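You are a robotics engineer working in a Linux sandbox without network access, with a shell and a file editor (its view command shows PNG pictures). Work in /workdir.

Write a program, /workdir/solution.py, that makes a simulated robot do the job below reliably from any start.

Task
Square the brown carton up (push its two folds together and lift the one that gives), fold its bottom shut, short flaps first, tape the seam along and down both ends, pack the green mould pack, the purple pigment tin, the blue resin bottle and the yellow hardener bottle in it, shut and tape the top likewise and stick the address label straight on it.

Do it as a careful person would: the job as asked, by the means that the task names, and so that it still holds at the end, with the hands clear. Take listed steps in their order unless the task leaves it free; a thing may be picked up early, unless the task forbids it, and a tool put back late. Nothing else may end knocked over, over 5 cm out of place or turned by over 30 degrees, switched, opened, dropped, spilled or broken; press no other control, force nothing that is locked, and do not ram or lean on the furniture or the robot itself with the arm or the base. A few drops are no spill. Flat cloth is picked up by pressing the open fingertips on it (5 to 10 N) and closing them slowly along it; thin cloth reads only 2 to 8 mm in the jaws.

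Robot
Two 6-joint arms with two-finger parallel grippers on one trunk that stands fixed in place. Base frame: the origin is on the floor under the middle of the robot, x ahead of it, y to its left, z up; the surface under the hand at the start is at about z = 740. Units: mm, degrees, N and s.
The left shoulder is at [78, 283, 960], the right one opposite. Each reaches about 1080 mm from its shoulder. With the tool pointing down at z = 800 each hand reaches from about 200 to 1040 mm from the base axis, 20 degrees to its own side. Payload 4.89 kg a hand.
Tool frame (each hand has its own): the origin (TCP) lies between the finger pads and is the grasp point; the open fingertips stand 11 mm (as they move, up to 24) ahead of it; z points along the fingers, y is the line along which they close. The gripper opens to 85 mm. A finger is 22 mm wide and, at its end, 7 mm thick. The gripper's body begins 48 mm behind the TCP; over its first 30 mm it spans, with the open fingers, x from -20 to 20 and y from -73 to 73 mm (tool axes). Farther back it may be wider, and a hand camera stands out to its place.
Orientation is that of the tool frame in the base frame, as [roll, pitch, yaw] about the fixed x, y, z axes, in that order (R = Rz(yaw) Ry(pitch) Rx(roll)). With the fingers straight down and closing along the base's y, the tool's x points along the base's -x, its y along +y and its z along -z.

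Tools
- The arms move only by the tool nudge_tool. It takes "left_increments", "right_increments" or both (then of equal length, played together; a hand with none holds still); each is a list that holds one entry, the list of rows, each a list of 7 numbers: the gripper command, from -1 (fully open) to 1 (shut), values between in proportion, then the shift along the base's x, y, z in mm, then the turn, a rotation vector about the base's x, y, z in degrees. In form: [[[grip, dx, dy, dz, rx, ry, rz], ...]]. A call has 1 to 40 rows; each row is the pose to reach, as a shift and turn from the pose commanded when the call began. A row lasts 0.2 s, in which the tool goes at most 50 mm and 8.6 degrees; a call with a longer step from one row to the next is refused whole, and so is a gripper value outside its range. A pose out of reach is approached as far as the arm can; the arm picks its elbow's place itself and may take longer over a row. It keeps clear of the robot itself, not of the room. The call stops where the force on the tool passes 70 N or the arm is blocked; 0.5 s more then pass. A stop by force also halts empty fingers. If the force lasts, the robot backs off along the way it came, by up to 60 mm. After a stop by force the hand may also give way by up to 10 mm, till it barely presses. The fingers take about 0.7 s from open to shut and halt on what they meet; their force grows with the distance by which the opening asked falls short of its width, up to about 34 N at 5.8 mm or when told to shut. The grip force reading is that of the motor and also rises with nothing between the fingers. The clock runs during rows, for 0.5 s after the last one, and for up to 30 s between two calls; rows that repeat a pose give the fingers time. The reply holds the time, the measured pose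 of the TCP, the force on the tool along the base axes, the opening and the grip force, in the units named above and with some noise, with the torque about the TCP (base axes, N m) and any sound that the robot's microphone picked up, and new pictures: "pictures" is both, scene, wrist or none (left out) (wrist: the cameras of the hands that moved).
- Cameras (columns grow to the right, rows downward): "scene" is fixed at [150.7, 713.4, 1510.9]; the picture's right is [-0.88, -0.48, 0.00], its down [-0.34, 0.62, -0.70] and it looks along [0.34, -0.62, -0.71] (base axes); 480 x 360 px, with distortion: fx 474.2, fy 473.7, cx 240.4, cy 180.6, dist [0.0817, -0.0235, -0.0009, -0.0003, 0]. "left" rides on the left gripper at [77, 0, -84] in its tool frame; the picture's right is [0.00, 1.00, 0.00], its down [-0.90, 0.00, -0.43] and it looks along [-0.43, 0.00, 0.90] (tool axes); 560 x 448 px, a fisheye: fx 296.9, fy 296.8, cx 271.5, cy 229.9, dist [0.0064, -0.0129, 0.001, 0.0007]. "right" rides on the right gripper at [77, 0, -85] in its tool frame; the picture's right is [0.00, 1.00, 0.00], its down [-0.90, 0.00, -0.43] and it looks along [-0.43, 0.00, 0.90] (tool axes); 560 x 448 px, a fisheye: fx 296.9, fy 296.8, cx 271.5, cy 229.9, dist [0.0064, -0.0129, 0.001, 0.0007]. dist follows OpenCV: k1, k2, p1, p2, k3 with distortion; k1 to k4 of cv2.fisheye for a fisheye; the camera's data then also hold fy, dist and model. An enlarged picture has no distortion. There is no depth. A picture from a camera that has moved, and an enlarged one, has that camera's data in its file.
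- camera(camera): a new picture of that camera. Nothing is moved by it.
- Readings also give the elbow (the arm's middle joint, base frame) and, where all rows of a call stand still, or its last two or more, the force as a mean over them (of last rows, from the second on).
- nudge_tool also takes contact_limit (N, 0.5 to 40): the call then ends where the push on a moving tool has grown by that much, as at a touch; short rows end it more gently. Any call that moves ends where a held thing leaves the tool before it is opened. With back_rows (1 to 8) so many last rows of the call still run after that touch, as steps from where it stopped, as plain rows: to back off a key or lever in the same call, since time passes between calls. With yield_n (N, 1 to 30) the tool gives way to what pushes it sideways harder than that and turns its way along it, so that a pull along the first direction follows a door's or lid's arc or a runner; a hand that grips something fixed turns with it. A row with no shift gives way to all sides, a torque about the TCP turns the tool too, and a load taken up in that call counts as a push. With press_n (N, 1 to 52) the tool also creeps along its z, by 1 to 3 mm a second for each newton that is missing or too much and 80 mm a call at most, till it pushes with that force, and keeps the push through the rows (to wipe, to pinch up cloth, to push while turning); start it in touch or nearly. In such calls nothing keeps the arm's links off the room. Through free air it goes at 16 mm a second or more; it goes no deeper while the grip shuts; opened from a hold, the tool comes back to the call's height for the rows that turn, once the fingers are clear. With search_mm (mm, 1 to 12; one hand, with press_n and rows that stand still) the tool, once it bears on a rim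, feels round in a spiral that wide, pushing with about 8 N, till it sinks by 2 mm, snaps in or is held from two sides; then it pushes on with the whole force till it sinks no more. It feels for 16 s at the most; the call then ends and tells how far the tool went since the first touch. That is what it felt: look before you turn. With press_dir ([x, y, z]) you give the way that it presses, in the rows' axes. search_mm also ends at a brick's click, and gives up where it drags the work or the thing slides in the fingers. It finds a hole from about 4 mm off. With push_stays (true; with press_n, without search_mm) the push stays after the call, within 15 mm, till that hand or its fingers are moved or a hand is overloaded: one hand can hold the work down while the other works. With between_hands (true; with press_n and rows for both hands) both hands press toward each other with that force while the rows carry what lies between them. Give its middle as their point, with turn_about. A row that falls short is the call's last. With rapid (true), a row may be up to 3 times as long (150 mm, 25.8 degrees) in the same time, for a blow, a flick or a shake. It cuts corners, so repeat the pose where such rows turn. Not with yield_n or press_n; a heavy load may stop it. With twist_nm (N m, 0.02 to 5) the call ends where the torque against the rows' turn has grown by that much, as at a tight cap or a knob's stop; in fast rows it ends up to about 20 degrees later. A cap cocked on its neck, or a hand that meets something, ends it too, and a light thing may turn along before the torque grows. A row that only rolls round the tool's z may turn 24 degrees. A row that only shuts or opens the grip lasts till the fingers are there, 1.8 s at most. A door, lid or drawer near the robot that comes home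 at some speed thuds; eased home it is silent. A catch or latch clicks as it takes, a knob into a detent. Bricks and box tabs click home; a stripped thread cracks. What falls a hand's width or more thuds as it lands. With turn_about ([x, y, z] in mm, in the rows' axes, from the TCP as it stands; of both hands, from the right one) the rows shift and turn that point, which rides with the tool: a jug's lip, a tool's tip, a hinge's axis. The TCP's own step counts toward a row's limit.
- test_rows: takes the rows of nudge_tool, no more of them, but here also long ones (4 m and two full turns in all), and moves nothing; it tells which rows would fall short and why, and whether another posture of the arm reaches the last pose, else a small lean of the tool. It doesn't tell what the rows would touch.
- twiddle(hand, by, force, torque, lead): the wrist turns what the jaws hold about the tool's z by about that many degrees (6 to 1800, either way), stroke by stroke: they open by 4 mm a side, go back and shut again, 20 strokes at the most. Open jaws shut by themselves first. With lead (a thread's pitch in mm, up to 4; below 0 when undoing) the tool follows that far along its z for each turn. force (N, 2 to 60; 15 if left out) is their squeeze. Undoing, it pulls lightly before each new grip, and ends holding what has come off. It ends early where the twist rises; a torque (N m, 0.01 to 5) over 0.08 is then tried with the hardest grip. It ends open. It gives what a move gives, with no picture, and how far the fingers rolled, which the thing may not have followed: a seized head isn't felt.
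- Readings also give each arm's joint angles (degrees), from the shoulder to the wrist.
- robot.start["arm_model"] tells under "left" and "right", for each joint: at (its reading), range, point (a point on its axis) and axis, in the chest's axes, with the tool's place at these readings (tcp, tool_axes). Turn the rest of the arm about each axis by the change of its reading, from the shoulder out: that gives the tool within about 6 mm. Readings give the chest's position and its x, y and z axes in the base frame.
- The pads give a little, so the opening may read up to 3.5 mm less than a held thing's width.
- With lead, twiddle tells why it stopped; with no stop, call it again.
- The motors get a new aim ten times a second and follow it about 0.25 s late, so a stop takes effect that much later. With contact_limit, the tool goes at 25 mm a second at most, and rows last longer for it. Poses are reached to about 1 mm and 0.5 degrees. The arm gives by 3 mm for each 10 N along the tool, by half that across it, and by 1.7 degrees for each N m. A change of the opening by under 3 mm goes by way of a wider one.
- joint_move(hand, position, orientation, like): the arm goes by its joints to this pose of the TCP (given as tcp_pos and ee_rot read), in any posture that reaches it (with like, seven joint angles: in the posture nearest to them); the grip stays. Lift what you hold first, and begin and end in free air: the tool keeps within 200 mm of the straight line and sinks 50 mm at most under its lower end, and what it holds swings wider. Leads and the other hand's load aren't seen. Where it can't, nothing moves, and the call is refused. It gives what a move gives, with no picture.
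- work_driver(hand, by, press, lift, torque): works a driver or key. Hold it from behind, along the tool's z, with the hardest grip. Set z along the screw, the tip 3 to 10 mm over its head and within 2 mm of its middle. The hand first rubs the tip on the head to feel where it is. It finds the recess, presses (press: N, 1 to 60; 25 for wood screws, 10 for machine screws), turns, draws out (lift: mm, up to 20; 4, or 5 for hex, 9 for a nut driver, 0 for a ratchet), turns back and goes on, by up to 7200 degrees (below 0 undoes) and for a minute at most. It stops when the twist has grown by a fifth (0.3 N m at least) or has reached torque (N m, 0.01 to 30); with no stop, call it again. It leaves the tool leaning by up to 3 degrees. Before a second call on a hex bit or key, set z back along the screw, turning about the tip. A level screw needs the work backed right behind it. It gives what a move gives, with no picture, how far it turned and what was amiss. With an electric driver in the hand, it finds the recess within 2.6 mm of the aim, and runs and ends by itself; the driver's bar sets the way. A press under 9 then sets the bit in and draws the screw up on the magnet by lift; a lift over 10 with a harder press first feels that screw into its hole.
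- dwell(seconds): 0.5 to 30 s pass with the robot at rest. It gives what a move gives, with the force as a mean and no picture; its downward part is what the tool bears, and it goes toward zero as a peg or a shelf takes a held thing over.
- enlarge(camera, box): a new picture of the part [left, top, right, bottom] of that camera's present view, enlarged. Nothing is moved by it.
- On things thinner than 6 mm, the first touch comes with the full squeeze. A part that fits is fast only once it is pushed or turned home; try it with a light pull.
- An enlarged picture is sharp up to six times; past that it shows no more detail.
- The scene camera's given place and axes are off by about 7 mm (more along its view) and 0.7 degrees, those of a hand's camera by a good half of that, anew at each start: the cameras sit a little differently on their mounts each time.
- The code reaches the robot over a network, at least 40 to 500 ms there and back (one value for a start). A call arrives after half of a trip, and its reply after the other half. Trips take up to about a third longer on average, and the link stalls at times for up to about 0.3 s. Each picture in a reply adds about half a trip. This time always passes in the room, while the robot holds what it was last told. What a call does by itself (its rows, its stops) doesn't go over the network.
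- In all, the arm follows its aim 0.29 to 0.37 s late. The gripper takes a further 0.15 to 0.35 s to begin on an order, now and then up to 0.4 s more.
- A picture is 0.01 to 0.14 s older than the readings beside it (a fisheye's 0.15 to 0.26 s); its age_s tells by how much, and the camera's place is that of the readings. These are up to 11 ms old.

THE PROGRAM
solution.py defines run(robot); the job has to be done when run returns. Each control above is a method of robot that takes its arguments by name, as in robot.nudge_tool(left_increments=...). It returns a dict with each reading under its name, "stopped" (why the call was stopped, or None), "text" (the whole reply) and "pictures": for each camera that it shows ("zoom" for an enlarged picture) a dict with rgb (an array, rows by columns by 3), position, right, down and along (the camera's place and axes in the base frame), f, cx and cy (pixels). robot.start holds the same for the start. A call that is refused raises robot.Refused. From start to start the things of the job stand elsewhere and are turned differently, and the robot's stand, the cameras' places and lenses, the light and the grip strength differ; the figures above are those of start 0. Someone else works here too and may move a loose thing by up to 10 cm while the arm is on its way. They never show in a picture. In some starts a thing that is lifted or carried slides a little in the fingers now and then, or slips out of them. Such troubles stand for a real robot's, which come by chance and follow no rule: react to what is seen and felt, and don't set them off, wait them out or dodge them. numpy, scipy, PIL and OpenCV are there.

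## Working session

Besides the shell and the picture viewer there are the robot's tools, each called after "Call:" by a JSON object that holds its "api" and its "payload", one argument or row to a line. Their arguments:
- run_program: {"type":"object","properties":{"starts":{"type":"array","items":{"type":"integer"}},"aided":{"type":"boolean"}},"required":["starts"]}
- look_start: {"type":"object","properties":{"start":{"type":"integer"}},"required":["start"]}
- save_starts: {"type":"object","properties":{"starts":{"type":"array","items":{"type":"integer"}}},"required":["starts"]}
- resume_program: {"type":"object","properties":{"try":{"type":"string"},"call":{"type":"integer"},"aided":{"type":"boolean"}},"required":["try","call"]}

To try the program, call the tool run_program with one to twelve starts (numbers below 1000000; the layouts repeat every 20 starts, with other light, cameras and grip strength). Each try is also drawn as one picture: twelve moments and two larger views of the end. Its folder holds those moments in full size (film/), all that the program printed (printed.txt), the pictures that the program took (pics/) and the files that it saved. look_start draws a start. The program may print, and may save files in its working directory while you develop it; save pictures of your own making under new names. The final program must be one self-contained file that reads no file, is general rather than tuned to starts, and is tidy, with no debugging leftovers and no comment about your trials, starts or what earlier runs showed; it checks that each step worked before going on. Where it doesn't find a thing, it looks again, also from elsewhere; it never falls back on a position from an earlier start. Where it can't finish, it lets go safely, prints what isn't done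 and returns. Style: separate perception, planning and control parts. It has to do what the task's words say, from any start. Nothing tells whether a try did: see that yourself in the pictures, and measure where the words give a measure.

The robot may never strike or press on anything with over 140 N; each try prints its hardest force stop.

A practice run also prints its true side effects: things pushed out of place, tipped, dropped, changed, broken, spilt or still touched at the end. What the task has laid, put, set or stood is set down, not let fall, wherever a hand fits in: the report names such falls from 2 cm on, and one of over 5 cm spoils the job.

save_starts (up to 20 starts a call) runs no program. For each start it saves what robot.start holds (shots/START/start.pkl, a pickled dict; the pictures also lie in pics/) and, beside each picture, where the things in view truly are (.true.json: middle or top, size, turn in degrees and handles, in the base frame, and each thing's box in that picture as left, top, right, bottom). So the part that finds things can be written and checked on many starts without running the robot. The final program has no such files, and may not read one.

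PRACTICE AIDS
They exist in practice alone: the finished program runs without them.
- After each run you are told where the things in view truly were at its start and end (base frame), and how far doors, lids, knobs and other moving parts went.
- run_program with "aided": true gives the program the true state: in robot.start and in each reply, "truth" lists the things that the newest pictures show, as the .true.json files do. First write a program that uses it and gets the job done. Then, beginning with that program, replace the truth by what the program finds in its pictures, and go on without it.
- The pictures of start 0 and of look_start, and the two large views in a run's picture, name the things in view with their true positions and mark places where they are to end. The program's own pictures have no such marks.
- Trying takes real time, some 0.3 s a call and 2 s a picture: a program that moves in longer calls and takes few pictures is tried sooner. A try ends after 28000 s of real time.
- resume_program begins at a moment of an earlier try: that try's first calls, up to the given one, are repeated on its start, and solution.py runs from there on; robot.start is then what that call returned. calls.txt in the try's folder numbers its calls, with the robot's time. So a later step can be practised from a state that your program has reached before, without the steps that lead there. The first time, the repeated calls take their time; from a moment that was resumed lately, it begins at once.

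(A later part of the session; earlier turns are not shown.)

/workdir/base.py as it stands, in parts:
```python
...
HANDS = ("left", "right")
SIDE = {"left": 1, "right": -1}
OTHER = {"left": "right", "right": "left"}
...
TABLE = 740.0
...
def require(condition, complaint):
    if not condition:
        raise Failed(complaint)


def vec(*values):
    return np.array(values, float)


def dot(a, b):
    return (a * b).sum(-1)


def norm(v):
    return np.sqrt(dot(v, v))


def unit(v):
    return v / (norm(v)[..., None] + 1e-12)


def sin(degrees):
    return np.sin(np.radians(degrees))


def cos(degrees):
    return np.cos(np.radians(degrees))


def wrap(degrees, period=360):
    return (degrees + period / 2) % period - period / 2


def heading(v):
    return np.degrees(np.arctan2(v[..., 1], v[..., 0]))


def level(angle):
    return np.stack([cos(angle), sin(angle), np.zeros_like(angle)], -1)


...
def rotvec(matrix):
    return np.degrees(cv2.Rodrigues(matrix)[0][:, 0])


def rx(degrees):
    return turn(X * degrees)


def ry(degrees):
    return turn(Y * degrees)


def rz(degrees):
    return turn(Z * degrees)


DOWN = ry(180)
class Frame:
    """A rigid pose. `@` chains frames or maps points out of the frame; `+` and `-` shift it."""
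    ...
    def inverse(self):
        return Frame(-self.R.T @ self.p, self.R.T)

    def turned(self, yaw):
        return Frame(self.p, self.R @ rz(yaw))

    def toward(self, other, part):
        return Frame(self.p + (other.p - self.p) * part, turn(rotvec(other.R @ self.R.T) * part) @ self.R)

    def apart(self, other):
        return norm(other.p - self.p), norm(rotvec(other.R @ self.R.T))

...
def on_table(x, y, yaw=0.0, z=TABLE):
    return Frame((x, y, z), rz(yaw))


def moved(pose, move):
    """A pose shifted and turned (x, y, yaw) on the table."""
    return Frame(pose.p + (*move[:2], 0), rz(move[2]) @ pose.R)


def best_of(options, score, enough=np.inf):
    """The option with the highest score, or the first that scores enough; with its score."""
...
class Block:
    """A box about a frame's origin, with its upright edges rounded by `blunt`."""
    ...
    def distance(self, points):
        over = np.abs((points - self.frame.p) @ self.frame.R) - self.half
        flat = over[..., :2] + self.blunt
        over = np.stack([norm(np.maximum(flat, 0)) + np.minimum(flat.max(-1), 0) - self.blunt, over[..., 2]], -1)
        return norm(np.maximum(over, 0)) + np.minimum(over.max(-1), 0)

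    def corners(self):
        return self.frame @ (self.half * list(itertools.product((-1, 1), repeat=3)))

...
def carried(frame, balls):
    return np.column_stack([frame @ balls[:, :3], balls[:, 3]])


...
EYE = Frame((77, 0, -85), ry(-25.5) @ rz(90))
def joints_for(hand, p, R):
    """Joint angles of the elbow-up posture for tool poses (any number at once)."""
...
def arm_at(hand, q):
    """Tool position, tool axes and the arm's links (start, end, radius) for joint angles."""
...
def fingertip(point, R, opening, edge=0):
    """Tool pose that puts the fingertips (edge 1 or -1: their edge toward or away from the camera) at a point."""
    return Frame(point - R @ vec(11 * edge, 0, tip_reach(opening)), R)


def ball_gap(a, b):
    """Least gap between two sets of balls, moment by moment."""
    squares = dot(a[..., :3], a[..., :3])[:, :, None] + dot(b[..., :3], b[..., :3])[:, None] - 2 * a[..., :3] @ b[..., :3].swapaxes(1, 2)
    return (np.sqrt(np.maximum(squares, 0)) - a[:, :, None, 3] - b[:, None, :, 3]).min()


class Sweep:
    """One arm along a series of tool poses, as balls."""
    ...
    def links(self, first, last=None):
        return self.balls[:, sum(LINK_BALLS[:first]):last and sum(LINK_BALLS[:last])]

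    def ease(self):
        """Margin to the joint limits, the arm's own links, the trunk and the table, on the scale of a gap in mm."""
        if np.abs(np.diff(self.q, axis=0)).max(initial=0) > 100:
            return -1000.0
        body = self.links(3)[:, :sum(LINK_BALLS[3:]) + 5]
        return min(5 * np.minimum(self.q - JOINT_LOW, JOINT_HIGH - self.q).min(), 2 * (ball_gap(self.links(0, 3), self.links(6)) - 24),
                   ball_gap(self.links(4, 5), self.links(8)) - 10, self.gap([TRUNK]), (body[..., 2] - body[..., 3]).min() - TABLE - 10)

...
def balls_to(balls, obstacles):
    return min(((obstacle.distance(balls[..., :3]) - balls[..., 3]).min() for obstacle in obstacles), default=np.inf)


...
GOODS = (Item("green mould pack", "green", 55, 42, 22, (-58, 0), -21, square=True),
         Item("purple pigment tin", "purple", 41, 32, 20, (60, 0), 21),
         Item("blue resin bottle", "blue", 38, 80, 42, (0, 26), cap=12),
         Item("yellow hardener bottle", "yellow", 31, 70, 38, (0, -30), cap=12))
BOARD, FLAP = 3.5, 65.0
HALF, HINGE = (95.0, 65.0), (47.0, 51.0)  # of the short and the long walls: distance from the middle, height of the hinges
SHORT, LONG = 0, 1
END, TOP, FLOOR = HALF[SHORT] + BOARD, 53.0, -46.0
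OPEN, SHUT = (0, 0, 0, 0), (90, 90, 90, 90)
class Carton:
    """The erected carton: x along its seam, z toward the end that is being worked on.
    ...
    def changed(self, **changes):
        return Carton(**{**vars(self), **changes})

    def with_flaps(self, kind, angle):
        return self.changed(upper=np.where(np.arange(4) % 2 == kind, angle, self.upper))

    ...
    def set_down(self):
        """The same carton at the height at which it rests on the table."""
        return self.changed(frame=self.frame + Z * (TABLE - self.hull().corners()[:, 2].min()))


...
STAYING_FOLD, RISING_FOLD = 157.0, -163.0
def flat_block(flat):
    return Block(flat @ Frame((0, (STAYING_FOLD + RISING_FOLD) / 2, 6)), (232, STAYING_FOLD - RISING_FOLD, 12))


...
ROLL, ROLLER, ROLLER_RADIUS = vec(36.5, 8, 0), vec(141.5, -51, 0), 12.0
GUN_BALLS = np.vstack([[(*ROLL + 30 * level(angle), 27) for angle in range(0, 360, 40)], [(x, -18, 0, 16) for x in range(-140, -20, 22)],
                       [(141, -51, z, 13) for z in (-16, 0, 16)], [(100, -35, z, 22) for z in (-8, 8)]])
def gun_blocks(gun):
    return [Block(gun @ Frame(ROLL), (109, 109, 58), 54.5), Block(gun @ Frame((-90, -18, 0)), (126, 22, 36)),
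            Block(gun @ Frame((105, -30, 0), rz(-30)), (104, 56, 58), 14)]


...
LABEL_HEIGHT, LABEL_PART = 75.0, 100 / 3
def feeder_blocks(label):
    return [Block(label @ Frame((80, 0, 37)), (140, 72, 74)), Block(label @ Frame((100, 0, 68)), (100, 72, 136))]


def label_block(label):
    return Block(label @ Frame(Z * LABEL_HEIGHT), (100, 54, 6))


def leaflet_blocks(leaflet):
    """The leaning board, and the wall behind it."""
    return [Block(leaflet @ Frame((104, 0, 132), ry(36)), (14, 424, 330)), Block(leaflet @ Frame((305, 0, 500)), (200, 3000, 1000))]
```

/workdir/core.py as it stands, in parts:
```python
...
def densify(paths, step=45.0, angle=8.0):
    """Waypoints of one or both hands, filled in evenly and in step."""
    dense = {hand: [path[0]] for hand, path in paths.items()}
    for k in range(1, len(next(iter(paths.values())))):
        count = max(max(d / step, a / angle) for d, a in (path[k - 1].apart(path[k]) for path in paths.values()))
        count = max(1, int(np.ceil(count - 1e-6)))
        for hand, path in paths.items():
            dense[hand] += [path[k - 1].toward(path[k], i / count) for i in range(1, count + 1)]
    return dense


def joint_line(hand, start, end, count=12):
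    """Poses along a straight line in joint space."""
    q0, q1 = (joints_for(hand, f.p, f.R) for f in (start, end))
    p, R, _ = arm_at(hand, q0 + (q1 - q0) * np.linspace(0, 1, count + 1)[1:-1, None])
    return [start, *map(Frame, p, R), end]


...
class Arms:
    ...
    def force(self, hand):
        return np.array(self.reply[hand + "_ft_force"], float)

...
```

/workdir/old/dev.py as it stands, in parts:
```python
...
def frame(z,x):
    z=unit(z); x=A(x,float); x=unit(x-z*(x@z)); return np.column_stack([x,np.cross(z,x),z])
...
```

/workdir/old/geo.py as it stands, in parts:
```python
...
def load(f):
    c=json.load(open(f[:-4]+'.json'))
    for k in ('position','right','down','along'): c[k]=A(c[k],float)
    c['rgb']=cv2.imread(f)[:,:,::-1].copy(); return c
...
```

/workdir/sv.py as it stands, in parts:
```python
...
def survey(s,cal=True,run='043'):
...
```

```bash
cd /workdir; cat > plan.py <<'E'
from base import *

# ================================================================ planning: room for the arms

ROOMY, TIGHT = 20.0, 6.0


class Bench:
    """What is known of the table and of the things on it."""

    def __init__(self, fixed, table, flat, gun, label, goods):
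        self.fixed, self.table, self.flat, self.gun, self.label, self.goods = fixed, table, flat, gun, label, goods
        self.carton, self.taken = None, set()

    def obstacles(self, *without):
        things = {item: [item.block(foot)] for item, foot in self.goods.items()}
        things.update(gun=gun_blocks(self.gun), label=[label_block(self.label)],
                      carton=[self.carton.hull() if self.carton else flat_block(self.flat)])
        return self.fixed + [block for name, blocks in things.items() if name not in {*without, *self.taken} for block in blocks]

    def supports(self, points):
        """Whether points lie over the part of the table that is known to be there."""
        return (points[..., :2] @ self.table[:, :2].T + self.table[:, 2]).max() <= 0


def densify(paths, step, angle):
    """Waypoints of one or both hands, filled in evenly and in step."""
    dense = {hand: [path[0]] for hand, path in paths.items()}
    for k in range(1, len(next(iter(paths.values())))):
        count = max(max(d / step, a / angle) for d, a in (path[k - 1].apart(path[k]) for path in paths.values()))
        count = max(1, int(np.ceil(count - 1e-6)))
        for hand, path in paths.items():
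            dense[hand] += [path[k - 1].toward(path[k], i / count) for i in range(1, count)] + [path[k]]
    return dense


class Motion:
    """Waypoints of one or both hands in named stages, with the jaws' openings and what the hands carry."""

    def __init__(self, openings, loads=None, **stages):
        self.openings, self.loads, self.stages = openings, loads or {}, stages
        self.paths = {hand: [pose for stage in stages.values() for pose in stage[hand]] for hand in openings}
        self.start = {hand: path[0] for hand, path in self.paths.items()}
        self.freight = np.zeros((0, 4))

    def __getitem__(self, stage):
        return self.stages[stage]

    @functools.cached_property
    def sweeps(self):
        dense = densify(self.paths, 40, 15)
        return {hand: Sweep(hand, path, self.openings[hand], self.loads.get(hand)) for hand, path in dense.items()}

    @functools.cached_property
    def ease(self):
        between = [ball_gap(a.balls, b.balls) for a, b in itertools.combinations(self.sweeps.values(), 2)]
        return min([sweep.ease() for sweep in self.sweeps.values()] + between)

    @functools.cached_property
    def balls(self):
        return np.vstack([sweep.links(3).reshape(-1, 4) for sweep in self.sweeps.values()] + [self.freight])

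    def room(self, obstacles):
        return min(self.ease, balls_to(self.balls, obstacles)) if self.ease > 0 else self.ease


def roomiest(motions, obstacles, enough=ROOMY):
    motion, room = best_of(motions, lambda motion: motion.room(obstacles), enough)
    motion.margin = room
    return motion


def leaning(tilt):
    """Fingers down and leaning toward -x, with the camera toward +x."""
    return ry(tilt) @ rz(180) @ DOWN


def joint_line(hand, start, end):
    """Poses along a straight line in joint space."""
    q0, q1 = (joints_for(hand, pose.p, pose.R) for pose in (start, end))
    p, R, _ = arm_at(hand, q0 + (q1 - q0) * np.linspace(0, 1, 13)[1:-1, None])
    return [start, *map(Frame, p, R), end]


def straight_line(hand, start, end):
    return [start.toward(end, part) for part in np.linspace(0, 1, 13)]


def plan_travel(starts, goals, openings, loads, obstacles):
    """A way through free air; a hand without a goal stands still. Returns None if there is none."""
    def motion(paths):
        count = len(next(iter(paths.values())))
        return Motion(openings, loads, way={hand: paths.get(hand, [starts[hand]] * count) for hand in HANDS})

    ends = min(motion({hand: [poses[hand]] for hand in goals}).room(obstacles) for poses in (starts, goals))
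    wanted = min(30.0, ends - 2)
    rises = ((0, 0), (60, 60), (0, 120), (120, 0), (140, 140), (0, 240), (240, 0), (240, 240))
    ways = (motion({hand: [starts[hand], *line(hand, starts[hand] + rise * Z, goal + fall * Z), goal] for hand, goal in goals.items()})
            for rise, fall in rises for line in (straight_line, joint_line))
    way = roomiest(ways, obstacles, wanted)
    return {hand: way.paths[hand] for hand in goals} if way.margin >= min(wanted, 10.0) else None


def plan_rest(hand, motions, obstacles):
    """A pose in which a hand is out of the other's way."""
    busy = np.vstack([motion.balls for motion in motions])[None]
    poses = [Frame((x, y * SIDE[hand], 1100), DOWN) for x, y in ((480, 330), (450, 480), (420, 620), (330, 760), (150, 860))]
    sweeps = {pose: Sweep(hand, [pose], 85) for pose in poses}
    return best_of(poses, lambda pose: min(sweeps[pose].gap(obstacles), ball_gap(sweeps[pose].balls, busy)), 90)[0]


def viewpoint(eye, target, facing, above=8):
    """Tool pose that puts the hand's camera at `eye`, with the target a little above the picture's middle.

    `facing` is the heading from the camera toward the fingers."""
    along, ahead = unit(target - eye), level(facing)
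    right = unit(np.cross(ahead + Z * dot(ahead, along), along))
    return Frame(eye, np.column_stack([right, np.cross(along, right), along]) @ rx(-above)) @ EYE.inverse()


def plan_look(target, bearings, obstacles, rise=290.0):
    """Poses from which hands look down on a point, each from about its bearing."""
    def pose(bearing, reach, twist):
        return viewpoint(target + reach * level(bearing) + rise * Z, target, bearing + 180 + twist)

    return {hand: roomiest((Motion({hand: 85}, view={hand: [pose(bearing + off, reach, twist)]})
                            for reach in (230, 170, 110) for off in (0, 12, -12, 25, -25) for twist in (0, 30, -30)), obstacles, 40).start[hand]
            for hand, bearing in bearings.items()}


# ================================================================ planning: making up the carton


def squaring(flat, holder, lifter):
    """One hand backs the fold that stays down, the other squeezes the rising fold and lifts it past upright."""
    def hold(y, z, tilt=8):
        return flat @ fingertip(vec(0, STAYING_FOLD + y, z), rz(90) @ leaning(tilt), 40, -1)

    def lift(y, z):
        return flat @ fingertip(vec(0, RISING_FOLD + y, z), rz(90) @ leaning(-8), 40, 1)

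    def arc(angle, radius, lead=0):
        return lift(130 - 110 * (1 - cos(min(angle, 90))) - radius * cos(angle) + lead, 4 + radius * sin(angle))

    def backing(angle, squeeze):
        tilt = np.interp(angle, (55, 107), (8, 42))
        z = 0.6 + 22 * sin(tilt) + np.interp(angle, (60, 100), (0, 4))
        wall = (z - 4) / np.tan(np.radians(angle)) if angle > 65 else 0
        return hold(1 - 110 * (1 - cos(min(angle, 90))) - squeeze + np.interp(angle, (60, 90), (0, 2)) - wall, z, tilt)

    def rising(steps):
        return {holder: [backing(*step) for step in steps],
                lifter: [arc(angle, np.interp(angle, (30, 70, 90, 107), (134, 132, 130, 129)), squeeze) for angle, squeeze in steps]}

    last, out = backing(107, 0), flat.R[:, 1]
    aside = Frame(last.p + 130 * out + 220 * Z, hold(0, 0, 25).R)
    return Motion({holder: 40, lifter: 40},
                  down={holder: [hold(9, 100), hold(9, 10)], lifter: [lift(-9, 100), lift(-9, 10)]},
                  squeeze={holder: [hold(y, 3.6) for y in (9, 1, -11)], lifter: [lift(y, 8) for y in (-9, -1, 11)]},
                  open=rising([(8, 11), (14, 10), (20, 7), (30, 3)]),
                  rise=rising([(40, 1)] + [(angle, 0) for angle in (50, 60, 70, 80, 90, 99, 107)]),
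                  hand_over={holder: [last, last + 15 * out + 10 * Z, last + 60 * out + 70 * Z, aside], lifter: [arc(110, 128, 1)] * 4},
                  over={holder: [aside] * 3, lifter: [arc(116, 129, 4), arc(123, 130, 8), arc(129, 131, 10)]},
                  press={holder: [aside], lifter: [arc(142, 131, 10)]},
                  back={holder: [aside] * 6, lifter: [arc(125, 131, 8), arc(115, 132, 6), arc(105, 133, 4), arc(95, 135, 2), arc(88, 150), arc(88, 190)]})


def plan_squaring(flat, obstacles):
    return roomiest((squaring(flat, hand, OTHER[hand]) for hand in HANDS), obstacles)


def squared(flat):
    """The carton as it lies after squaring, described from its bottom."""
    return Carton(flat @ Frame((0, -32, HALF[LONG] + BOARD), ry(-90) @ rz(90)))


def dragging(flat, goal, hand, yaw):
    """The open fingertips press on the flat carton and slide it."""
    grip = fingertip(vec(0, 0, 9), rz(yaw) @ DOWN, 85)
    motion = Motion({hand: 85}, down={hand: [flat @ grip + 110 * Z, flat @ grip + 12 * Z]},
                    slide={hand: [flat.toward(goal, part) @ grip for part in (0.25, 0.5, 0.75, 1)]}, up={hand: [goal @ grip + 110 * Z]})
    return motion


def plan_flat_place(bench, obstacles):
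    """The nearest place to which the flat carton can slide and where it can be squared and taken up."""
    rim = flat_block(Frame()).balls(2)
    start_gap = balls_to(carried(bench.flat, rim), obstacles)

    def room(goal):
        gaps = [balls_to(carried(bench.flat.toward(goal, part), rim), obstacles) for part in (0.25, 0.5, 0.75, 1)]
        if goal is not bench.flat and (min(gaps) < min(start_gap - 1, 8) or not bench.supports(flat_block(goal).corners())):
            return -np.inf
        margin = plan_squaring(goal, obstacles).margin
        if margin < TIGHT:
            return margin - 100
        tube = squared(goal)
        return min(margin, plan_carry(tube, tube, SHORT, obstacles).margin)

    moves = sorted(itertools.product(range(-90, 91, 15), range(-90, 91, 15), (0, -10, 10, -20, 20)), key=lambda m: np.hypot(m[0], m[1]) + 2 * abs(m[2]))
    if room(bench.flat) >= 12:
        return bench.flat, room(bench.flat)
    return best_of((moved(bench.flat, move) for move in moves[1:400]), room, 18)


def carrying(start, goal, wall, pitch, height, tilt):
    """Both hands squeeze a pair of walls, the left one `wall`, and carry the carton to a new pose."""
    grip = Frame(start.frame.p, rz(start.wall(wall).yaw - 90))
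    end = goal.frame @ start.frame.inverse() @ grip
    yaw = wrap(heading(end.R[:, 1]) - heading(grip.R[:, 1]))
    roll = rotvec(grip.R.T @ rz(-yaw) @ end.R)[1]
    hull = start.hull()
    hull = Block(grip.inverse() @ hull.frame, 2 * hull.half)

    def hands(*steps):
        return {hand: [pose @ Frame(R=ry(pitch - roll / 2) @ rz(90 * SIDE[hand])) @ fingertip(X * (HALF[wall % 2] + BOARD + gap), leaning(tilt), 60, -1)
                       for pose, gap in steps] for hand in HANDS}

    def aloft(part):
        R = rz(yaw * part) @ grip.R @ ry(roll * part)
        lowest = (hull.corners() @ R.T)[:, 2].min()
        return Frame((*(grip.p + (end.p - grip.p) * part)[:2], max(height, TABLE + 14 - lowest)), R)

    flight = [aloft(part) for part in np.linspace(0, 1, 10)] + [end + 6 * Z]
    motion = Motion({hand: 60 for hand in HANDS}, near=hands((grip + 90 * Z, 35), (grip, 16)), squeeze=hands((grip, -3.5)),
                    carry=hands(*((pose, -3.5) for pose in flight)), down=hands((end - 5 * Z, -3.5)),
                    off=hands((end, 8), (end, 16)), away=hands((end + 110 * Z, 40)))
    motion.freight = np.vstack([carried(pose, hull.balls(6)) for pose in flight[::2]])
    return motion


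def plan_carry(start, goal, kind, obstacles):
    left = max((kind, kind + 2), key=lambda k: dot(start.wall(k).R[:, 0], vec(0.3, 1, 0)))
    walls = [left] if abs(start.wall(left).R[1, 0]) > 0.5 else [left, (left + 2) % 4]
    return roomiest((carrying(start, goal, wall, pitch, height, tilt) for tilt in (25, 35) for height in (0, 900, 955) for wall in walls
                     for pitch in (10, 0, 20, -8, -15, -22, 30)), obstacles)


def plan_carries(start, routes, kind, obstacles):
    """The best of several series of places through which the carton could be carried, with its room."""
    def room(route):
        margin = np.inf
        for before, after in zip([start, *route], route):
            margin = min(margin, plan_carry(before, after, kind, obstacles).margin)
            if margin < 0:
                break
        return margin

    return best_of(routes, room, ROOMY)


def plan_standing_up(tube, spot, obstacles):
    """Places through which the squared carton comes to stand bottom up at the work spot."""
    def standing(place, yaw):
        return Carton(on_table(*place[:2], yaw)).set_down()

    def lying(place, yaw):
        return tube.changed(frame=Frame((*place[:2], tube.frame.p[2]), rz(yaw - tube.frame.yaw) @ tube.frame.R))

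    side, here = np.sign(sin(tube.frame.yaw)), tube.frame.p
    ends = [standing(spot.p, spot.yaw + half) for half in (0, 180)]
    middles = [(place, side * 90 + yaw) for place in (spot.p, (spot.p + here) / 2, here) for yaw in (0, -20, 20)]
    routes = [[end] for end in ends if abs(wrap(end.frame.yaw - tube.frame.yaw)) < 35]
    routes += [[standing(*middle), end] for middle in middles for end in ends if abs(wrap(middle[1] - tube.frame.yaw)) < 60]
    routes += [[lying(*middle), standing(*middle), end] for middle in middles[:3] for end in ends]
    return plan_carries(tube, routes, SHORT, obstacles)


def plan_turning_over(carton, obstacles):
    """The two quarter turns that bring the carton's other end up, at about the same place."""
    def route(way, ahead):
        return [carton.changed(frame=carton.frame @ Frame(X * shift, ry(way * angle))).set_down() for angle, shift in ((90, ahead), (180, 0))]

    return plan_carries(carton, (route(way, ahead) for way in (1, -1) for ahead in (25, 0, 55, -30)), LONG, obstacles)


def flap_push(carton, wall, angle, reach, tilt, opening, gap=0):
    """Tool pose whose fingers bear on a flap's outer face, `reach` from its hinge."""
    R, out, along = leaning(tilt), vec(cos(angle), 0, sin(angle)), vec(-sin(angle), 0, cos(angle))
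    hinge = Z * HINGE[wall % 2] + out * BOARD
    if angle < -tilt:
        return carton.wall(wall) @ fingertip(hinge + FLAP * along + (FLAP - reach) * R[:, 2] + gap * R[:, 0], R, opening, -1)
    return carton.wall(wall) @ fingertip(hinge + reach * along + out * (gap + 11 * abs(out @ R[:, 0])), R, opening)


def folding(carton, left):
    """Both hands fold a pair of flaps in, far enough to stay when they spring back."""
    walls, short = {"left": left, "right": (left + 2) % 4}, left % 2 == SHORT
    opening, first = 14 if short else 60, min(carton.upper[list(walls.values())]) - 4

    def poses(angles, gap=0):
        return {hand: [flap_push(carton, wall, angle, 48 if short else np.interp(angle, (30, 84), (50, 40)),
                                 np.interp(angle, *(((60, 120), (15, 10)) if short else ((-40, 0), (42, 30)))), opening, gap)
                       for angle in angles] for hand, wall in walls.items()}

    def raised(stage, up, out):
        return {hand: [path[0] + up * Z + out * carton.wall(walls[hand]).R[:, 0]] for hand, path in stage.items()}

    middle, last, rest = (100, 154, 65) if short else (45, 93, 25)
    first = min(first, rest)
    beside = poses([first], 14)
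    return Motion({hand: opening for hand in HANDS}, above=raised(beside, 70, 0 if short else 40), beside=beside,
                  fold=poses([*np.arange(first, middle, 14), middle]), crease=poses(np.linspace(middle, last, 6)[1:]),
                  back=poses(np.linspace(last, rest, 7)[1:]), away=raised(poses([rest]), 100, 40 if short else 70))


def plan_folding(carton, kind, obstacles):
    return roomiest((folding(carton, left) for left in ((0, 2) if kind == SHORT else (1,))), obstacles)


def splaying(carton):
    """Both hands bend the long flaps outward, out of the way of the packing."""
    def poses(angles, gap=0, rise=0):
        def pose(angle):
            R, inward = leaning(15), vec(-cos(angle), 0, sin(angle))
            return fingertip(Z * (HINGE[LONG] + rise) + 48 * vec(sin(angle), 0, cos(angle)) + inward * (gap + 11 * abs(inward @ R[:, 0])), R, 60)
        return {hand: [carton.wall(wall) @ pose(angle) for angle in angles] for hand, wall in zip(HANDS, (1, 3))}

    return Motion({hand: 60 for hand in HANDS}, above=poses([0], 12, 50), inside=poses([0], 12), bend=poses([0, 15, 30, 45, 60, 75, 90, 100, 110]),
                  back=poses([90, 75, 60]), clear=poses([50], 10), away=poses([50], 10, 80))


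# ================================================================ planning: taping

USUAL_GRIP = Frame((-52, -18, -6.5), leaning(-35))
WALL_TILTS, CUT_TILTS = (-5, 58), (50, 44, 38, 33, 28)


def gun_pose(carton, x, z, tilt):
    """The gun with its roller on the seam's line, ready to roll toward -x."""
    R = rz(-90) @ ry(90) @ rz(tilt)
    return carton.frame @ Frame(vec(x, 0, z) - R @ ROLLER, R)


def tape_route():
    """Stations of the roller: x, z, the gun's tilt, the slope of the surface's normal from upright, the force."""
    wall, top = END + ROLLER_RADIUS, TOP + ROLLER_RADIUS
    first, last = WALL_TILTS

    def along(xs):
        return [(x, top, np.interp(x, (-80, -40, 0, 40, 88), (last, 42, 25, 10, first)), 0, np.interp(x, (-80, -20), (5.5, 9))) for x in xs]

    return dict(near=[(wall + 30, 60, first, 90, 0), (wall + 15, -2, first, 90, 0)],
                up=[(wall, z, first, 90, 4.5) for z in (-2, 10, 22, 34)],
                corner=[(wall, TOP - 6, first, 90, 4.5)] + [(END + 12 * sin(a), TOP + 12 * cos(a), first, a, 4) for a in (90, 60, 30, 0)],
                held=along((88, 72, 56, 40)), free=along((24, 8, -8, -24, -42, -60, -78)), edge=along((-92,)),
                hop=[(x, z, last, 0, 0) for x, z in ((-104, top), (-112, 58), (-116, 46), (-116, 33))],
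                down=[(-wall, z, last, -90, 5) for z in (33, 24, 15, 6, -3)],
                cut=[(-wall, -3, tilt, -90, 3.5) for tilt in CUT_TILTS],
                off=[(-wall - 30, -3, 45, -90, 0), (-wall - 40, 70, 45, -90, 0)])


def holding(carton, x, pitch, yaw):
    """The left hand's poses, with its openings, as it comes down on both long flaps and shuts them."""
    return [(carton.frame @ fingertip(vec(x, 0, z), ry(pitch) @ rz(yaw) @ DOWN, opening), opening)
            for z, opening in ((135, 85), (85, 85), (78, 70), (68, 56), (58, 44), (49, 44))]


def plan_taping(carton, grip, obstacles):
    """The gun's motion, and the left hand's holds at the near and at the far end while it rolls."""
    route, loads = tape_route(), {"right": carried(grip.inverse(), GUN_BALLS)}

    def gun(*stages):
        return [gun_pose(carton, *station[:3]) @ grip for stage in stages for station in route[stage][::2] + route[stage][-1:]]

    def with_hold(path, x, pitch, yaw):
        hold = holding(carton, x, pitch, yaw)
        motion = Motion({"left": 60, "right": 22}, loads, roll={"left": [hold[-1][0]] * len(path) + [hold[0][0]], "right": path + path[-1:]})
        motion.hold = hold
        return motion

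    def best_hold(path, x, pitches):
        return roomiest((with_hold(path, x, pitch, yaw) for yaw in (0, 180) for pitch in pitches), obstacles)

    return [best_hold(gun("near", "up", "corner", "held"), -55, (-10, -20, 0)),
            best_hold(gun("off", "cut", "down", "hop", "edge")[::-1][::-1], 60, (0, 10, -10)),
            roomiest([Motion({"right": 22}, loads, roll={"right": gun("free")})], obstacles)]


def plan_gun_pick(gun, obstacles):
    """The right hand takes the handle with its camera toward the head; the jaws may turn the gun a little."""
    def picking(tilt, skew):
        grip = gun @ Frame((-48, -18, 0), rz(skew) @ leaning(-tilt))
        motion = Motion({"right": 60}, down={"right": [grip + 130 * Z, grip]})
        motion.gun = gun @ Frame((-48, -18, 0), rz(skew)) @ Frame((48, 18, 0))
        motion.freight = np.vstack([carried(motion.gun + rise * Z, GUN_BALLS) for rise in (0, 40)]) if skew else motion.freight
        return motion

    return roomiest((picking(tilt, skew) for skew in (0, -7, 7, -14, 14, -20, 20) for tilt in (15, 22, 28)), obstacles)


# ================================================================ planning: goods and label


def goods_grip(item, tilt):
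    return fingertip(Z * (item.height - item.depth + 3), rz(90) @ leaning(-tilt), item.width)


def picking(item, foot, hand, yaw, tilt):
    grip = goods_grip(item, tilt)
    pose = foot.turned(yaw) @ grip
    rise = Z if abs(tilt) < 10 else -pose.R[:, 2]
    motion = Motion({hand: item.width + 16}, down={hand: [pose + 130 * rise, pose]})
    motion.hand, motion.grip, motion.foot = hand, grip, foot.turned(yaw)
    motion.freight = np.vstack([item.block(foot + step * rise).balls() for step in (25, 50, 80)])
    return motion


def plan_pick(item, foot, hands, tilts, obstacles):
    def twist(option):
        pose = foot.turned(option[1]) @ goods_grip(item, 0)
        return abs(joints_for(option[0], pose.p, pose.R)[5]) + 400 * hands.index(option[0])

    options = sorted(itertools.product(hands, range(0, 360, 90 if item.square else 15)), key=twist)
    return roomiest((picking(item, foot, hand, yaw, tilt) for tilt in tilts for hand, yaw in options), obstacles)


def packing_tilt(item):
    return 8 if item.lean else 3


def plan_put(item, carton, hand, obstacles):
    """The way of a held item into the carton; the low ones lean so that they reach its ends."""
    def putting(yaw):
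        edge, (x, y) = -np.sign(item.lean) * item.width / 2 * X, item.place
        grip = goods_grip(item, packing_tilt(item))
        way = [carton.frame @ Frame(vec(x * part, y, FLOOR + z) + edge, ry(-item.lean)) @ Frame(-edge, rz(yaw)) @ grip
               for z, part in ((185, 0.5), (60, 0.8), (8, 1))]
        return Motion({hand: item.width + 10}, down={hand: way})

    return roomiest((putting(yaw) for yaw in ((0, 180) if item.place[1] <= 0 or True else (180, 0))), obstacles)


def plan_parking(item, bench, busy):
    """A free place for an item that is in the way of some motions, and the pick and the put that bring it there."""
    obstacles, foot = bench.obstacles(item), bench.goods[item]
    pick = plan_pick(item, foot, ("right", "left"), (3, 20, -20, 35, -35), obstacles)
    busy = np.vstack([motion.balls for motion in busy])
    busy = busy[busy[:, 2] - busy[:, 3] < TABLE + 140]

    def room(place):
        block = item.block(place)
        if not bench.supports(block.corners()):
            return -np.inf
        free = min(balls_to(busy, [block]), balls_to(block.balls(), obstacles) - 15)
        return min(free, picking(item, place, pick.hand, 0, 0).room(obstacles)) if free > TIGHT else free

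    places = sorted((pick.foot + vec(x, y, 0) for x in range(-400, 401, 20) for y in range(-400, 401, 20)), key=lambda place: norm(place.p - foot.p))
    place, margin = best_of(places, room, 25)
    require(min(margin, pick.margin) > 2, f"there is no room to move the {item.name} aside")
    return pick, place


def pinching(slope, roll):
    """Fingers along +x and sloping down, closing across a sheet."""
    return ry(slope - 90) @ rz(roll) @ DOWN


PINCH = 13.0


def plan_peeling(label, obstacles):
    """The right hand pinches the label's free end and draws it off the feeder."""
    def peeling(slope, roll):
        pose = label @ fingertip(vec(PINCH - 50, 0, LABEL_HEIGHT - 1.5 + 10 * sin(slope)), pinching(slope, roll), 0)
        back = -label.R[:, 0]
        motion = Motion({"right": 30}, near={"right": [pose + 45 * back + 70 * Z, pose + 40 * back]}, pinch={"right": [pose]},
                        draw={"right": [pose + 65 * back + 6 * Z]}, up={"right": [pose + 75 * back + 130 * Z]})
        motion.roll = roll
        return motion

    return roomiest((peeling(slope, roll) for slope in (25, 30, 35, 40) for roll in (90, -90)), obstacles)


def label_place(carton, side=-1):
    return carton.frame @ Frame((0, 33 * side, TOP))


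def plan_labelling(carton, roll, obstacles):
    """The right hand lays the label down from its far end; the left one presses it on."""
    def labelling(side, slope, pitch, yaw):
        place, overhang = label_place(carton, side), LABEL_PART - PINCH

        def lay(x, z):
            return place @ fingertip(vec(x, 0, z) - overhang * vec(cos(slope), 0, -sin(slope)), pinching(slope, roll), 0)

        def dab(x, z):
            return place @ fingertip(vec(x, 0, z), ry(pitch) @ rz(yaw) @ DOWN, 20)

        arc = [lay(50 - 66 * cos(angle), 66 * sin(angle)) for angle in (46, 38, 25, 12, 4, 1)]
        out = arc[-1] + place.R @ vec(-26, 0, 4)
        aside = dab(60, 150) + place.R[:, 1] * 100
        motion = Motion({"left": 20, "right": 16}, lay={"left": [aside] * 7, "right": [lay(0, 110), *arc]},
                        press={"left": [dab(17, 70), dab(17, 8)], "right": arc[-1:] * 2},
                        out={"left": [dab(17, 0)] * 2, "right": [out, out + place.R @ vec(-20, 0, 60)]})
        motion.place, motion.dab = place, dab
        return motion

    return roomiest((labelling(side, slope, pitch, yaw) for side in (-1, 1) for slope in (32, 38)
                     for pitch, yaw in ((10, 180), (0, 180), (10, 0), (20, 180))), obstacles)


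# ================================================================ planning: the work spot


def work_motions(spot, bench, *without):
    """The motions of the job for a carton at a spot, those that are hardest to fit first."""
    early, late = bench.obstacles("carton", *without), bench.obstacles("carton", *GOODS)
    bottom_up = Carton(spot).set_down()
    upright = Carton(spot, lower=SHUT).set_down()
    yield from plan_taping(bottom_up, USUAL_GRIP, bench.obstacles("carton", "gun", *without))
    yield from plan_taping(upright, USUAL_GRIP, bench.obstacles("carton", "gun", *GOODS))
    for kind in (SHORT, LONG):
        yield plan_folding(bottom_up, kind, early)
        yield plan_folding(upright.with_flaps(LONG, -60), kind, late)
    yield roomiest([splaying(upright)], early)
    yield plan_labelling(upright, 90, bench.obstacles("carton", "label", *GOODS))
    taped = bottom_up.changed(upper=SHUT)
    route, _ = plan_turning_over(taped, early)
    for before, after in zip([taped, *route], route):
        yield plan_carry(before, after, LONG, early)


def plan_work_spot(bench, *without):
    """Where on the table the carton is folded, packed and taped, with the room that there is."""
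    obstacles, best = bench.obstacles("carton", *without), [-np.inf]
    outline = Block(Frame((0, 0, 50)), (200, 240, 100)).balls(5)

    def room(spot):
        margin = balls_to(carried(spot, outline), obstacles) + 5
        if not bench.supports(Carton(spot).hull().corners()):
            return -np.inf
        for motion in work_motions(spot, bench, *without) if margin > max(best[0], 0) else ():
            margin = min(margin, motion.margin)
            if margin <= max(best[0], 0):
                break
        best[0] = max(best[0], margin)
        return margin

    def cost(spot):
        return np.hypot(spot.p[0] - 490, spot.p[1] - 25) + 2.5 * abs(spot.yaw)

    spots = [on_table(x, y, yaw) for x in range(390, 700, 25) for y in range(-100, 230, 25) for yaw in range(-45, 46, 15)]
    return best_of(sorted(spots, key=cost), room, ROOMY - 2)
E
cat > tb.py <<'E'
from plan import *
import glob,json,time,pickle
np.set_printoptions(precision=1,suppress=True,linewidth=170)
def layout(s):
    T={}
    for f in glob.glob(f'/workdir/shots/{s%20}/pics/*.true.json'):
        for t in json.load(open(f))['things']: T[t['name']]=t
    for f in glob.glob(f'/workdir/runs/043_start{s%20}/survey.pkl'):
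        for r in pickle.load(open(f,'rb')):
            for t in r.get('truth') or []: T[t['name']]=t
    return T
def true_bench(s):
    T=layout(s); i=T['brown carton inside']; F=on_table(*i['top'][:2],i['yaw']+90)@Frame((45,-62,0))
    g=T['red tape gun']; gun=Frame(g['centre'],rz(g['yaw'])); l=T['address label']; label=on_table(*l['centre'][:2],l['yaw']+90)
    goods={it:on_table(*T[it.name]['centre'][:2],T[it.name]['yaw']) for it in GOODS}
    fixed=feeder_blocks(label); pts=[b.corners() for b in fixed+gun_blocks(gun)+[flat_block(F)]+[it.block(f) for it,f in goods.items()]]
    T.setdefault('carton leaflet',dict(centre=[800,150,873],yaw=-90,size=[420,193,265]))
    for n,t in T.items():
        if 'leaflet' in n:
            f=on_table(*t['centre'][:2],wrap(t['yaw']+90,180))@Frame((-103,0,0)); fixed+=leaflet_blocks(f); pts.append(f@[(0,210,0),(0,-210,0)])
        elif len(t.get('size',()))==3 and not any(w in n for w in ('brown','label','gun','pack','tin','bottle')):
            fixed.append(Block(Frame(t['centre'],rz(t['yaw'])),t['size'],min(t['size'][:2])/2*('base' not in n))); pts.append(fixed[-1].corners())
    return Bench(fixed,ConvexHull(np.vstack(pts)[:,:2]).equations,F,gun,label,goods)
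E
cat > /tmp/q.py <<'E'
import sys; sys.path.insert(0,'/workdir')
from tb import *
for s in map(int,sys.argv[1:]):
    b=true_bench(s); t=time.time(); ob=b.obstacles('carton')
    sq=plan_squaring(b.flat,ob).margin
    fl,r=plan_flat_place(b,ob); t1=time.time()
    d=(fl.p-b.flat.p)[:2],round(wrap(fl.yaw-b.flat.yaw))
    spot,r2=plan_work_spot(b); t2=time.time()
    route,r3=plan_standing_up(squared(fl),spot,ob); t3=time.time()
    gp=plan_gun_pick(b.gun,b.obstacles('gun','carton')).margin; pe=plan_peeling(b.label,b.obstacles('label','carton',*GOODS)).margin
    print(s,'sq %.0f'%sq,'drag',d,'%.0f (%.0fs)'%(r,t1-t),'spot',spot.p[:2],'%.0f %.0f (%.0fs)'%(spot.yaw,r2,t2-t1),'up',len(route),'%.0f (%.0fs)'%(r3,t3-t2),'gun %.0f peel %.0f'%(gp,pe),'pick',[round(plan_pick(it,b.goods[it],('right','left'),(packing_tilt(it),),b.obstacles('carton',it)).margin) for it in GOODS],flush=True)
E
timeout 500 python3 /tmp/q.py 3 0 1
```

```text
3 sq -13 drag (array([  0., -30.]), 0) 7 (4s) spot [515.  25.] 0 13 (29s) up 2 24 (0s) gun 64 peel 21 pick [24, 74, 35, 28]
0 sq -3 drag (array([15.,  0.]), -20) -103 (4s) spot [490.  75.] -30 4 (120s) up 2 13 (26s) gun 64 peel 30 pick [22, 20, 31, 27]
1 sq -15 drag (array([ 45., -30.]), -20) -106 (4s) spot [540.  50.] 0 13 (56s) up 3 18 (39s) gun 64 peel 28 pick [27, 23, 24, 19]
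```

```bash
cd /workdir; cat >> tb.py <<'E'
def why(m,ob):
    o=[]
    for h,s in m.sweeps.items():
        body=s.links(3)[:,:sum(LINK_BALLS[3:])+5]; lim=np.minimum(s.q-JOINT_LOW,JOINT_HIGH-s.q); k=np.unravel_index(lim.argmin(),lim.shape)
        o.append('%s lim%.0f(j%d@%d/%d) self%.0f fore%.0f trunk%.0f table%.0f'%(h[0],5*lim.min(),k[1],k[0],len(lim),2*(ball_gap(s.links(0,3),s.links(6))-24),ball_gap(s.links(4,5),s.links(8))-10,s.gap([TRUNK]),(body[...,2]-body[...,3]).min()-750))
    if len(m.sweeps)==2: o.append('mutual%.0f'%ball_gap(*[s.balls for s in m.sweeps.values()]))
    d=[b.distance(m.balls[:,:3])-m.balls[:,3] for b in ob]; k=int(np.argmin([x.min() for x in d]))
    o.append('ob %.0f %s ball %s'%(d[k].min(),(2*ob[k].half).round() if hasattr(ob[k],'half') else 'clutter',m.balls[d[k].argmin()].round()))
    return ' | '.join(o)
E
cat > /tmp/q2.py <<'E'
import sys; sys.path.insert(0,'/workdir')
from tb import *
for s in (3,0,1):
    b=true_bench(s); ob=b.obstacles('carton'); print(s,why(squaring(b.flat,'left','right'),ob))
b=true_bench(3); ob=b.obstacles('carton'); t=time.time()
for m in work_motions(on_table(490,25),b): print(list(m.stages)[:3],'%.0f %.2fs'%(m.margin,time.time()-t),why(m,b.obstacles('carton','gun',*GOODS))); t=time.time()
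E
python3 /tmp/q2.py
```

```text
3 l lim134(j2@21/39) self297 fore113 trunk189 table12 | r lim137(j2@4/39) self306 fore116 trunk214 table66 | mutual144 | ob -13 [109. 109.  58.] ball [493. 230. 793.  21.]
0 l lim88(j2@20/39) self207 fore119 trunk166 table12 | r lim111(j2@4/39) self260 fore114 trunk154 table66 | mutual144 | ob -3 [38. 38. 80.] ball [ 437. -132.  808.   19.]
1 l lim93(j2@22/39) self218 fore111 trunk151 table12 | r lim126(j2@4/39) self285 fore116 trunk200 table66 | mutual144 | ob -15 [126.  22.  36.] ball [447. 228. 783.  21.]
['roll'] 24 0.06s l lim188(j2@0/16) self387 fore101 trunk205 table217 | r lim137(j4@0/16) self457 fore173 trunk356 table258 | mutual24 | ob 81 [ 14. 424. 330.] ball [701.  25. 929.  27.]
['roll'] 23 0.00s l lim341(j2@23/24) self490 fore125 trunk363 table223 | r lim23(j2@14/24) self51 fore113 trunk87 table142 | mutual44 | ob 187 [100.  54.   6.] ball [557.  -9. 913.   6.]
['roll'] 40 0.00s r lim40(j2@8/10) self135 fore127 trunk160 table215 | ob 213 [100.  54.   6.] ball [514.   9. 921.  13.]
['roll'] 24 0.10s l lim171(j2@0/16) self367 fore101 trunk158 table155 | r lim137(j4@0/16) self435 fore173 trunk341 table196 | mutual24 | ob 44 [ 14. 424. 330.] ball [701.  25. 867.  27.]
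['roll'] 9 0.00s l lim299(j2@0/24) self488 fore119 trunk303 table163 | r lim13(j3@14/24) self9 fore109 trunk26 table81 | mutual19 | ob 164 [100.  54.   6.] ball [550. -20. 907.  19.]
['roll'] 30 0.00s r lim30(j2@8/10) self85 fore127 trunk98 table153 | ob 192 [100.  54.   6.] ball [514.   9. 860.  13.]
['above', 'beside', 'fold'] 13 0.04s l lim190(j2@2/26) self387 fore104 trunk197 table187 | r lim83(j5@0/26) self490 fore125 trunk360 table187 | mutual13 | ob 129 [ 14. 424. 330.] ball [ 732.   25. 1044.   21.]
['above', 'beside', 'fold'] 13 0.03s l lim166(j2@2/26) self353 fore104 trunk155 table125 | r lim83(j5@0/26) self490 fore125 trunk349 table125 | mutual13 | ob 93 [ 14. 424. 330.] ball [732.  25. 983.  21.]
['above', 'beside', 'fold'] 34 0.02s l lim184(j2@3/24) self377 fore148 trunk291 table201 | r lim196(j2@3/24) self395 fore144 trunk291 table201 | mutual34 | ob 174 [100.  54.   6.] ball [ 490. -133.  972.   21.]
['above', 'beside', 'fold'] 34 0.02s l lim127(j2@3/28) self284 fore148 trunk258 table100 | r lim135(j2@3/28) self299 fore144 trunk250 table100 | mutual34 | ob 68 [57. 57. 54.] ball [ 490. -251.  871.   21.]
['above', 'inside', 'bend'] 22 0.02s l lim167(j2@11/18) self355 fore121 trunk259 table143 | r lim186(j2@11/18) self383 fore118 trunk259 table143 | mutual22 | ob 101 [100.  54.   6.] ball [ 535. -101.  888.   19.]
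['lay', 'press', 'out'] 11 0.15s l lim54(j5@0/17) self490 fore123 trunk321 table168 | r lim136(j2@15/17) self323 fore11 trunk93 table143 | mutual33 | ob 161 [100.  54.   6.] ball [517. -39. 907.  19.]
['near', 'squeeze', 'carry'] 33 0.13s l lim66(j2@3/22) self180 fore129 trunk136 table99 | r lim91(j2@2/22) self233 fore117 trunk136 table99 | mutual134 | ob 33 [100.  72. 136.] ball [ 677. -144.  947.   43.]
['near', 'squeeze', 'carry'] 26 0.10s l lim51(j2@0/22) self123 fore120 trunk40 table47 | r lim77(j2@0/22) self174 fore105 trunk44 table47 | mutual134 | ob 58 [100.  54.   6.] ball [ 568. -103.  828.   19.]
```

```bash
cd /workdir; python3 - <<'E'
import re
s=open('base.py').read()
s=s.replace("(body[..., 2] - body[..., 3]).min() - TABLE - 10)","(body[..., 2] - body[..., 3]).min() - TABLE)")
open('base.py','w').write(s)
s=open('plan.py').read()
s=s.replace("return min([sweep.ease() for sweep in self.sweeps.values()] + between)","return 2 * min([sweep.ease() for sweep in self.sweeps.values()] + between)")
s=s.replace("last + 15 * out + 10 * Z, last + 60 * out + 70 * Z, aside]","last + 7 * out + 14 * Z, last + 30 * out + 70 * Z, aside]")
open('plan.py','w').write(s)
E
(timeout 560 python3 /tmp/q.py 3 0 1 2 4 5 6 7 8 9 > /tmp/a.txt &  timeout 560 python3 /tmp/q.py 10 11 12 13 14 15 16 17 18 19 > /tmp/b.txt; wait); cat /tmp/a.txt /tmp/b.txt
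```

```text
3 sq -7 drag (array([  0., -30.]), 0) 10 (4s) spot [515.  25.] 0 24 (11s) up 2 24 (0s) gun 149 peel 24 pick [24, 113, 35, 28]
0 sq -3 drag (array([15.,  0.]), -20) -97 (4s) spot [490.  75.] -30 8 (103s) up 2 13 (27s) gun 149 peel 42 pick [22, 20, 31, 27]
1 sq -15 drag (array([ 15., -15.]), -10) -102 (3s) spot [515.  50.] 0 21 (16s) up 2 23 (0s) gun 149 peel 26 pick [27, 23, 24, 19]
10 sq 9 drag (array([-15.,   0.]), 10) 23 (8s) spot [515.  50.] 0 20 (26s) up 2 20 (0s) gun 149 peel 39 pick [4, 29, 34, 30]
11 sq -5 drag (array([-15.,  30.]), -10) 25 (2s) spot [615.  25.] 15 21 (53s) up 2 21 (0s) gun 22 peel 45 pick [46, 122, 41, 26]
12 sq -16 drag (array([  0., -15.]), -10) -98 (3s) spot [515.  25.] 0 22 (10s) up 2 22 (0s) gun 149 peel 42 pick [27, 57, 84, 20]
13 sq -2 drag (array([-15.,   0.]), 0) 8 (9s) spot [515. 150.] 15 19 (90s) up 2 23 (0s) gun 86 peel 32 pick [51, 23, 20, 21]
14 sq 2 drag (array([15., 30.]), 0) 18 (1s) spot [465.  75.] 0 7 (144s) up 2 21 (8s) gun 36 peel 41 pick [30, 30, 35, 63]
15 sq -31 drag (array([-15.,  30.]), 20) 9 (3s) spot [540. 125.] -30 19 (144s) up 3 13 (29s) gun 149 peel 42 pick [5, 51, 21, 46]
16 sq 37 drag (array([ 0., 15.]), 0) 20 (3s) spot [565.  25.] 0 18 (1s) up 2 43 (0s) gun 79 peel 45 pick [37, 21, 48, 25]
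17 sq -11 drag (array([-15.,   0.]), 10) -101 (4s) spot [515.  25.] 0 18 (16s) up 2 23 (3s) gun 149 peel 40 pick [20, 66, 23, 47]Traceback (most recent call last):
  File "/tmp/q.py", line 7, in <module>
    d=(fl.p-b.flat.p)[:2],round(wrap(fl.yaw-b.flat.yaw))
       ^^^^
AttributeError: 'NoneType' object has no attribute 'p'
```

```bash
cd /workdir; cat > /tmp/q2.py <<'E'
import sys; sys.path.insert(0,'/workdir')
from tb import *
for s in range(20):
    b=true_bench(s); m=plan_squaring(b.flat,b.obstacles('carton')); o=[]
    for ob in (gun_blocks(b.gun),[it.block(f) for it,f in b.goods.items()],b.fixed+[label_block(b.label)]):
        d=np.min([x.distance(m.balls[:,:3])-m.balls[:,3] for x in ob],0); k=d.argmin(); o.append('%4.0f %-26s'%(d[k],str(np.r_[b.flat.inverse()@m.balls[k,:3],m.balls[k,3]].round().astype(int))))
    print('%2d %s ease %3.0f'%(s,list(m.openings)[0][0],m.ease),*o)
E
python3 /tmp/q2.py
```

```text
 0 l ease  44    6 [  0 215  57  21]            -3 [  38 -191   68   19]        51 [  48 -175   90   19]     
 1 l ease  44  -15 [  0 208  43  21]            -1 [ -29 -189   48   15]        79 [   0 -248  131   19]     
 2 l ease  44  157 [-48 189  85  19]           -28 [-38 185  61  19]            71 [ 48 154  85  19]         
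 3 l ease  44   -7 [  0 215  57  21]            18 [  48 -195   90   19]        64 [  48 -175   90   19]     
 4 l ease  44   -6 [  0 215  57  21]           -14 [  24 -192   34    6]        78 [  48 -195   90   19]     
 5 l ease  44   15 [  0 215  57  21]            -3 [  38 -191   68   19]        43 [  48 -195   90   19]     
 6 l ease -18   58 [  0 280 109  21]            -2 [ 48 189  85  19]            38 [  29 -189   48   15]     
 7 l ease  44   37 [  0 215  57  21]            -9 [ -29 -189   48   15]        66 [   0 -248  131   19]     
 8 l ease  44   -3 [  0 215  57  21]            51 [  38 -191   66   19]        57 [  48 -195   90   19]     
 9 l ease  28    3 [  0 215  57  21]            35 [  38 -191   66   19]       118 [  0 280 109  21]         
10 l ease  44    9 [  0 215  57  21]            44 [ -48 -195   90   19]        39 [  48 -195   90   19]     
11 l ease  44   36 [  0 226  85  21]            -5 [ -29 -189   48   15]        76 [ 38 185  61  19]         
12 l ease  44  -16 [-38 185  61  19]             3 [ -29 -189   48   15]        73 [  48 -175   90   19]     
13 l ease  44   17 [  0 215  57  21]            -2 [ -24 -192   34    6]         7 [  48 -175   90   19]     
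14 l ease  44   34 [  0 280 109  21]             2 [ -24 -192   34    6]        99 [  48 -195   90   19]     
15 l ease  44   25 [  0 215  57  21]            12 [  48 -195   90   19]       -31 [   0 -201  137   38]     
16 l ease  44   37 [  0 280 109  21]            44 [  38 -191   66   19]        95 [  0 280 109  21]         
17 l ease  44  -11 [  0 215  57  21]            -6 [  29 -189   50   15]        69 [  48 -195   90   19]     
18 l ease  44   20 [  0 215  57  21]            -1 [ -29 -189   48   15]        22 [  48 -187   90   19]     
19 l ease  44   -5 [  0 215  57  21]           -13 [ -24 -192   34    6]        71 [   0 -248  131   19]     
```

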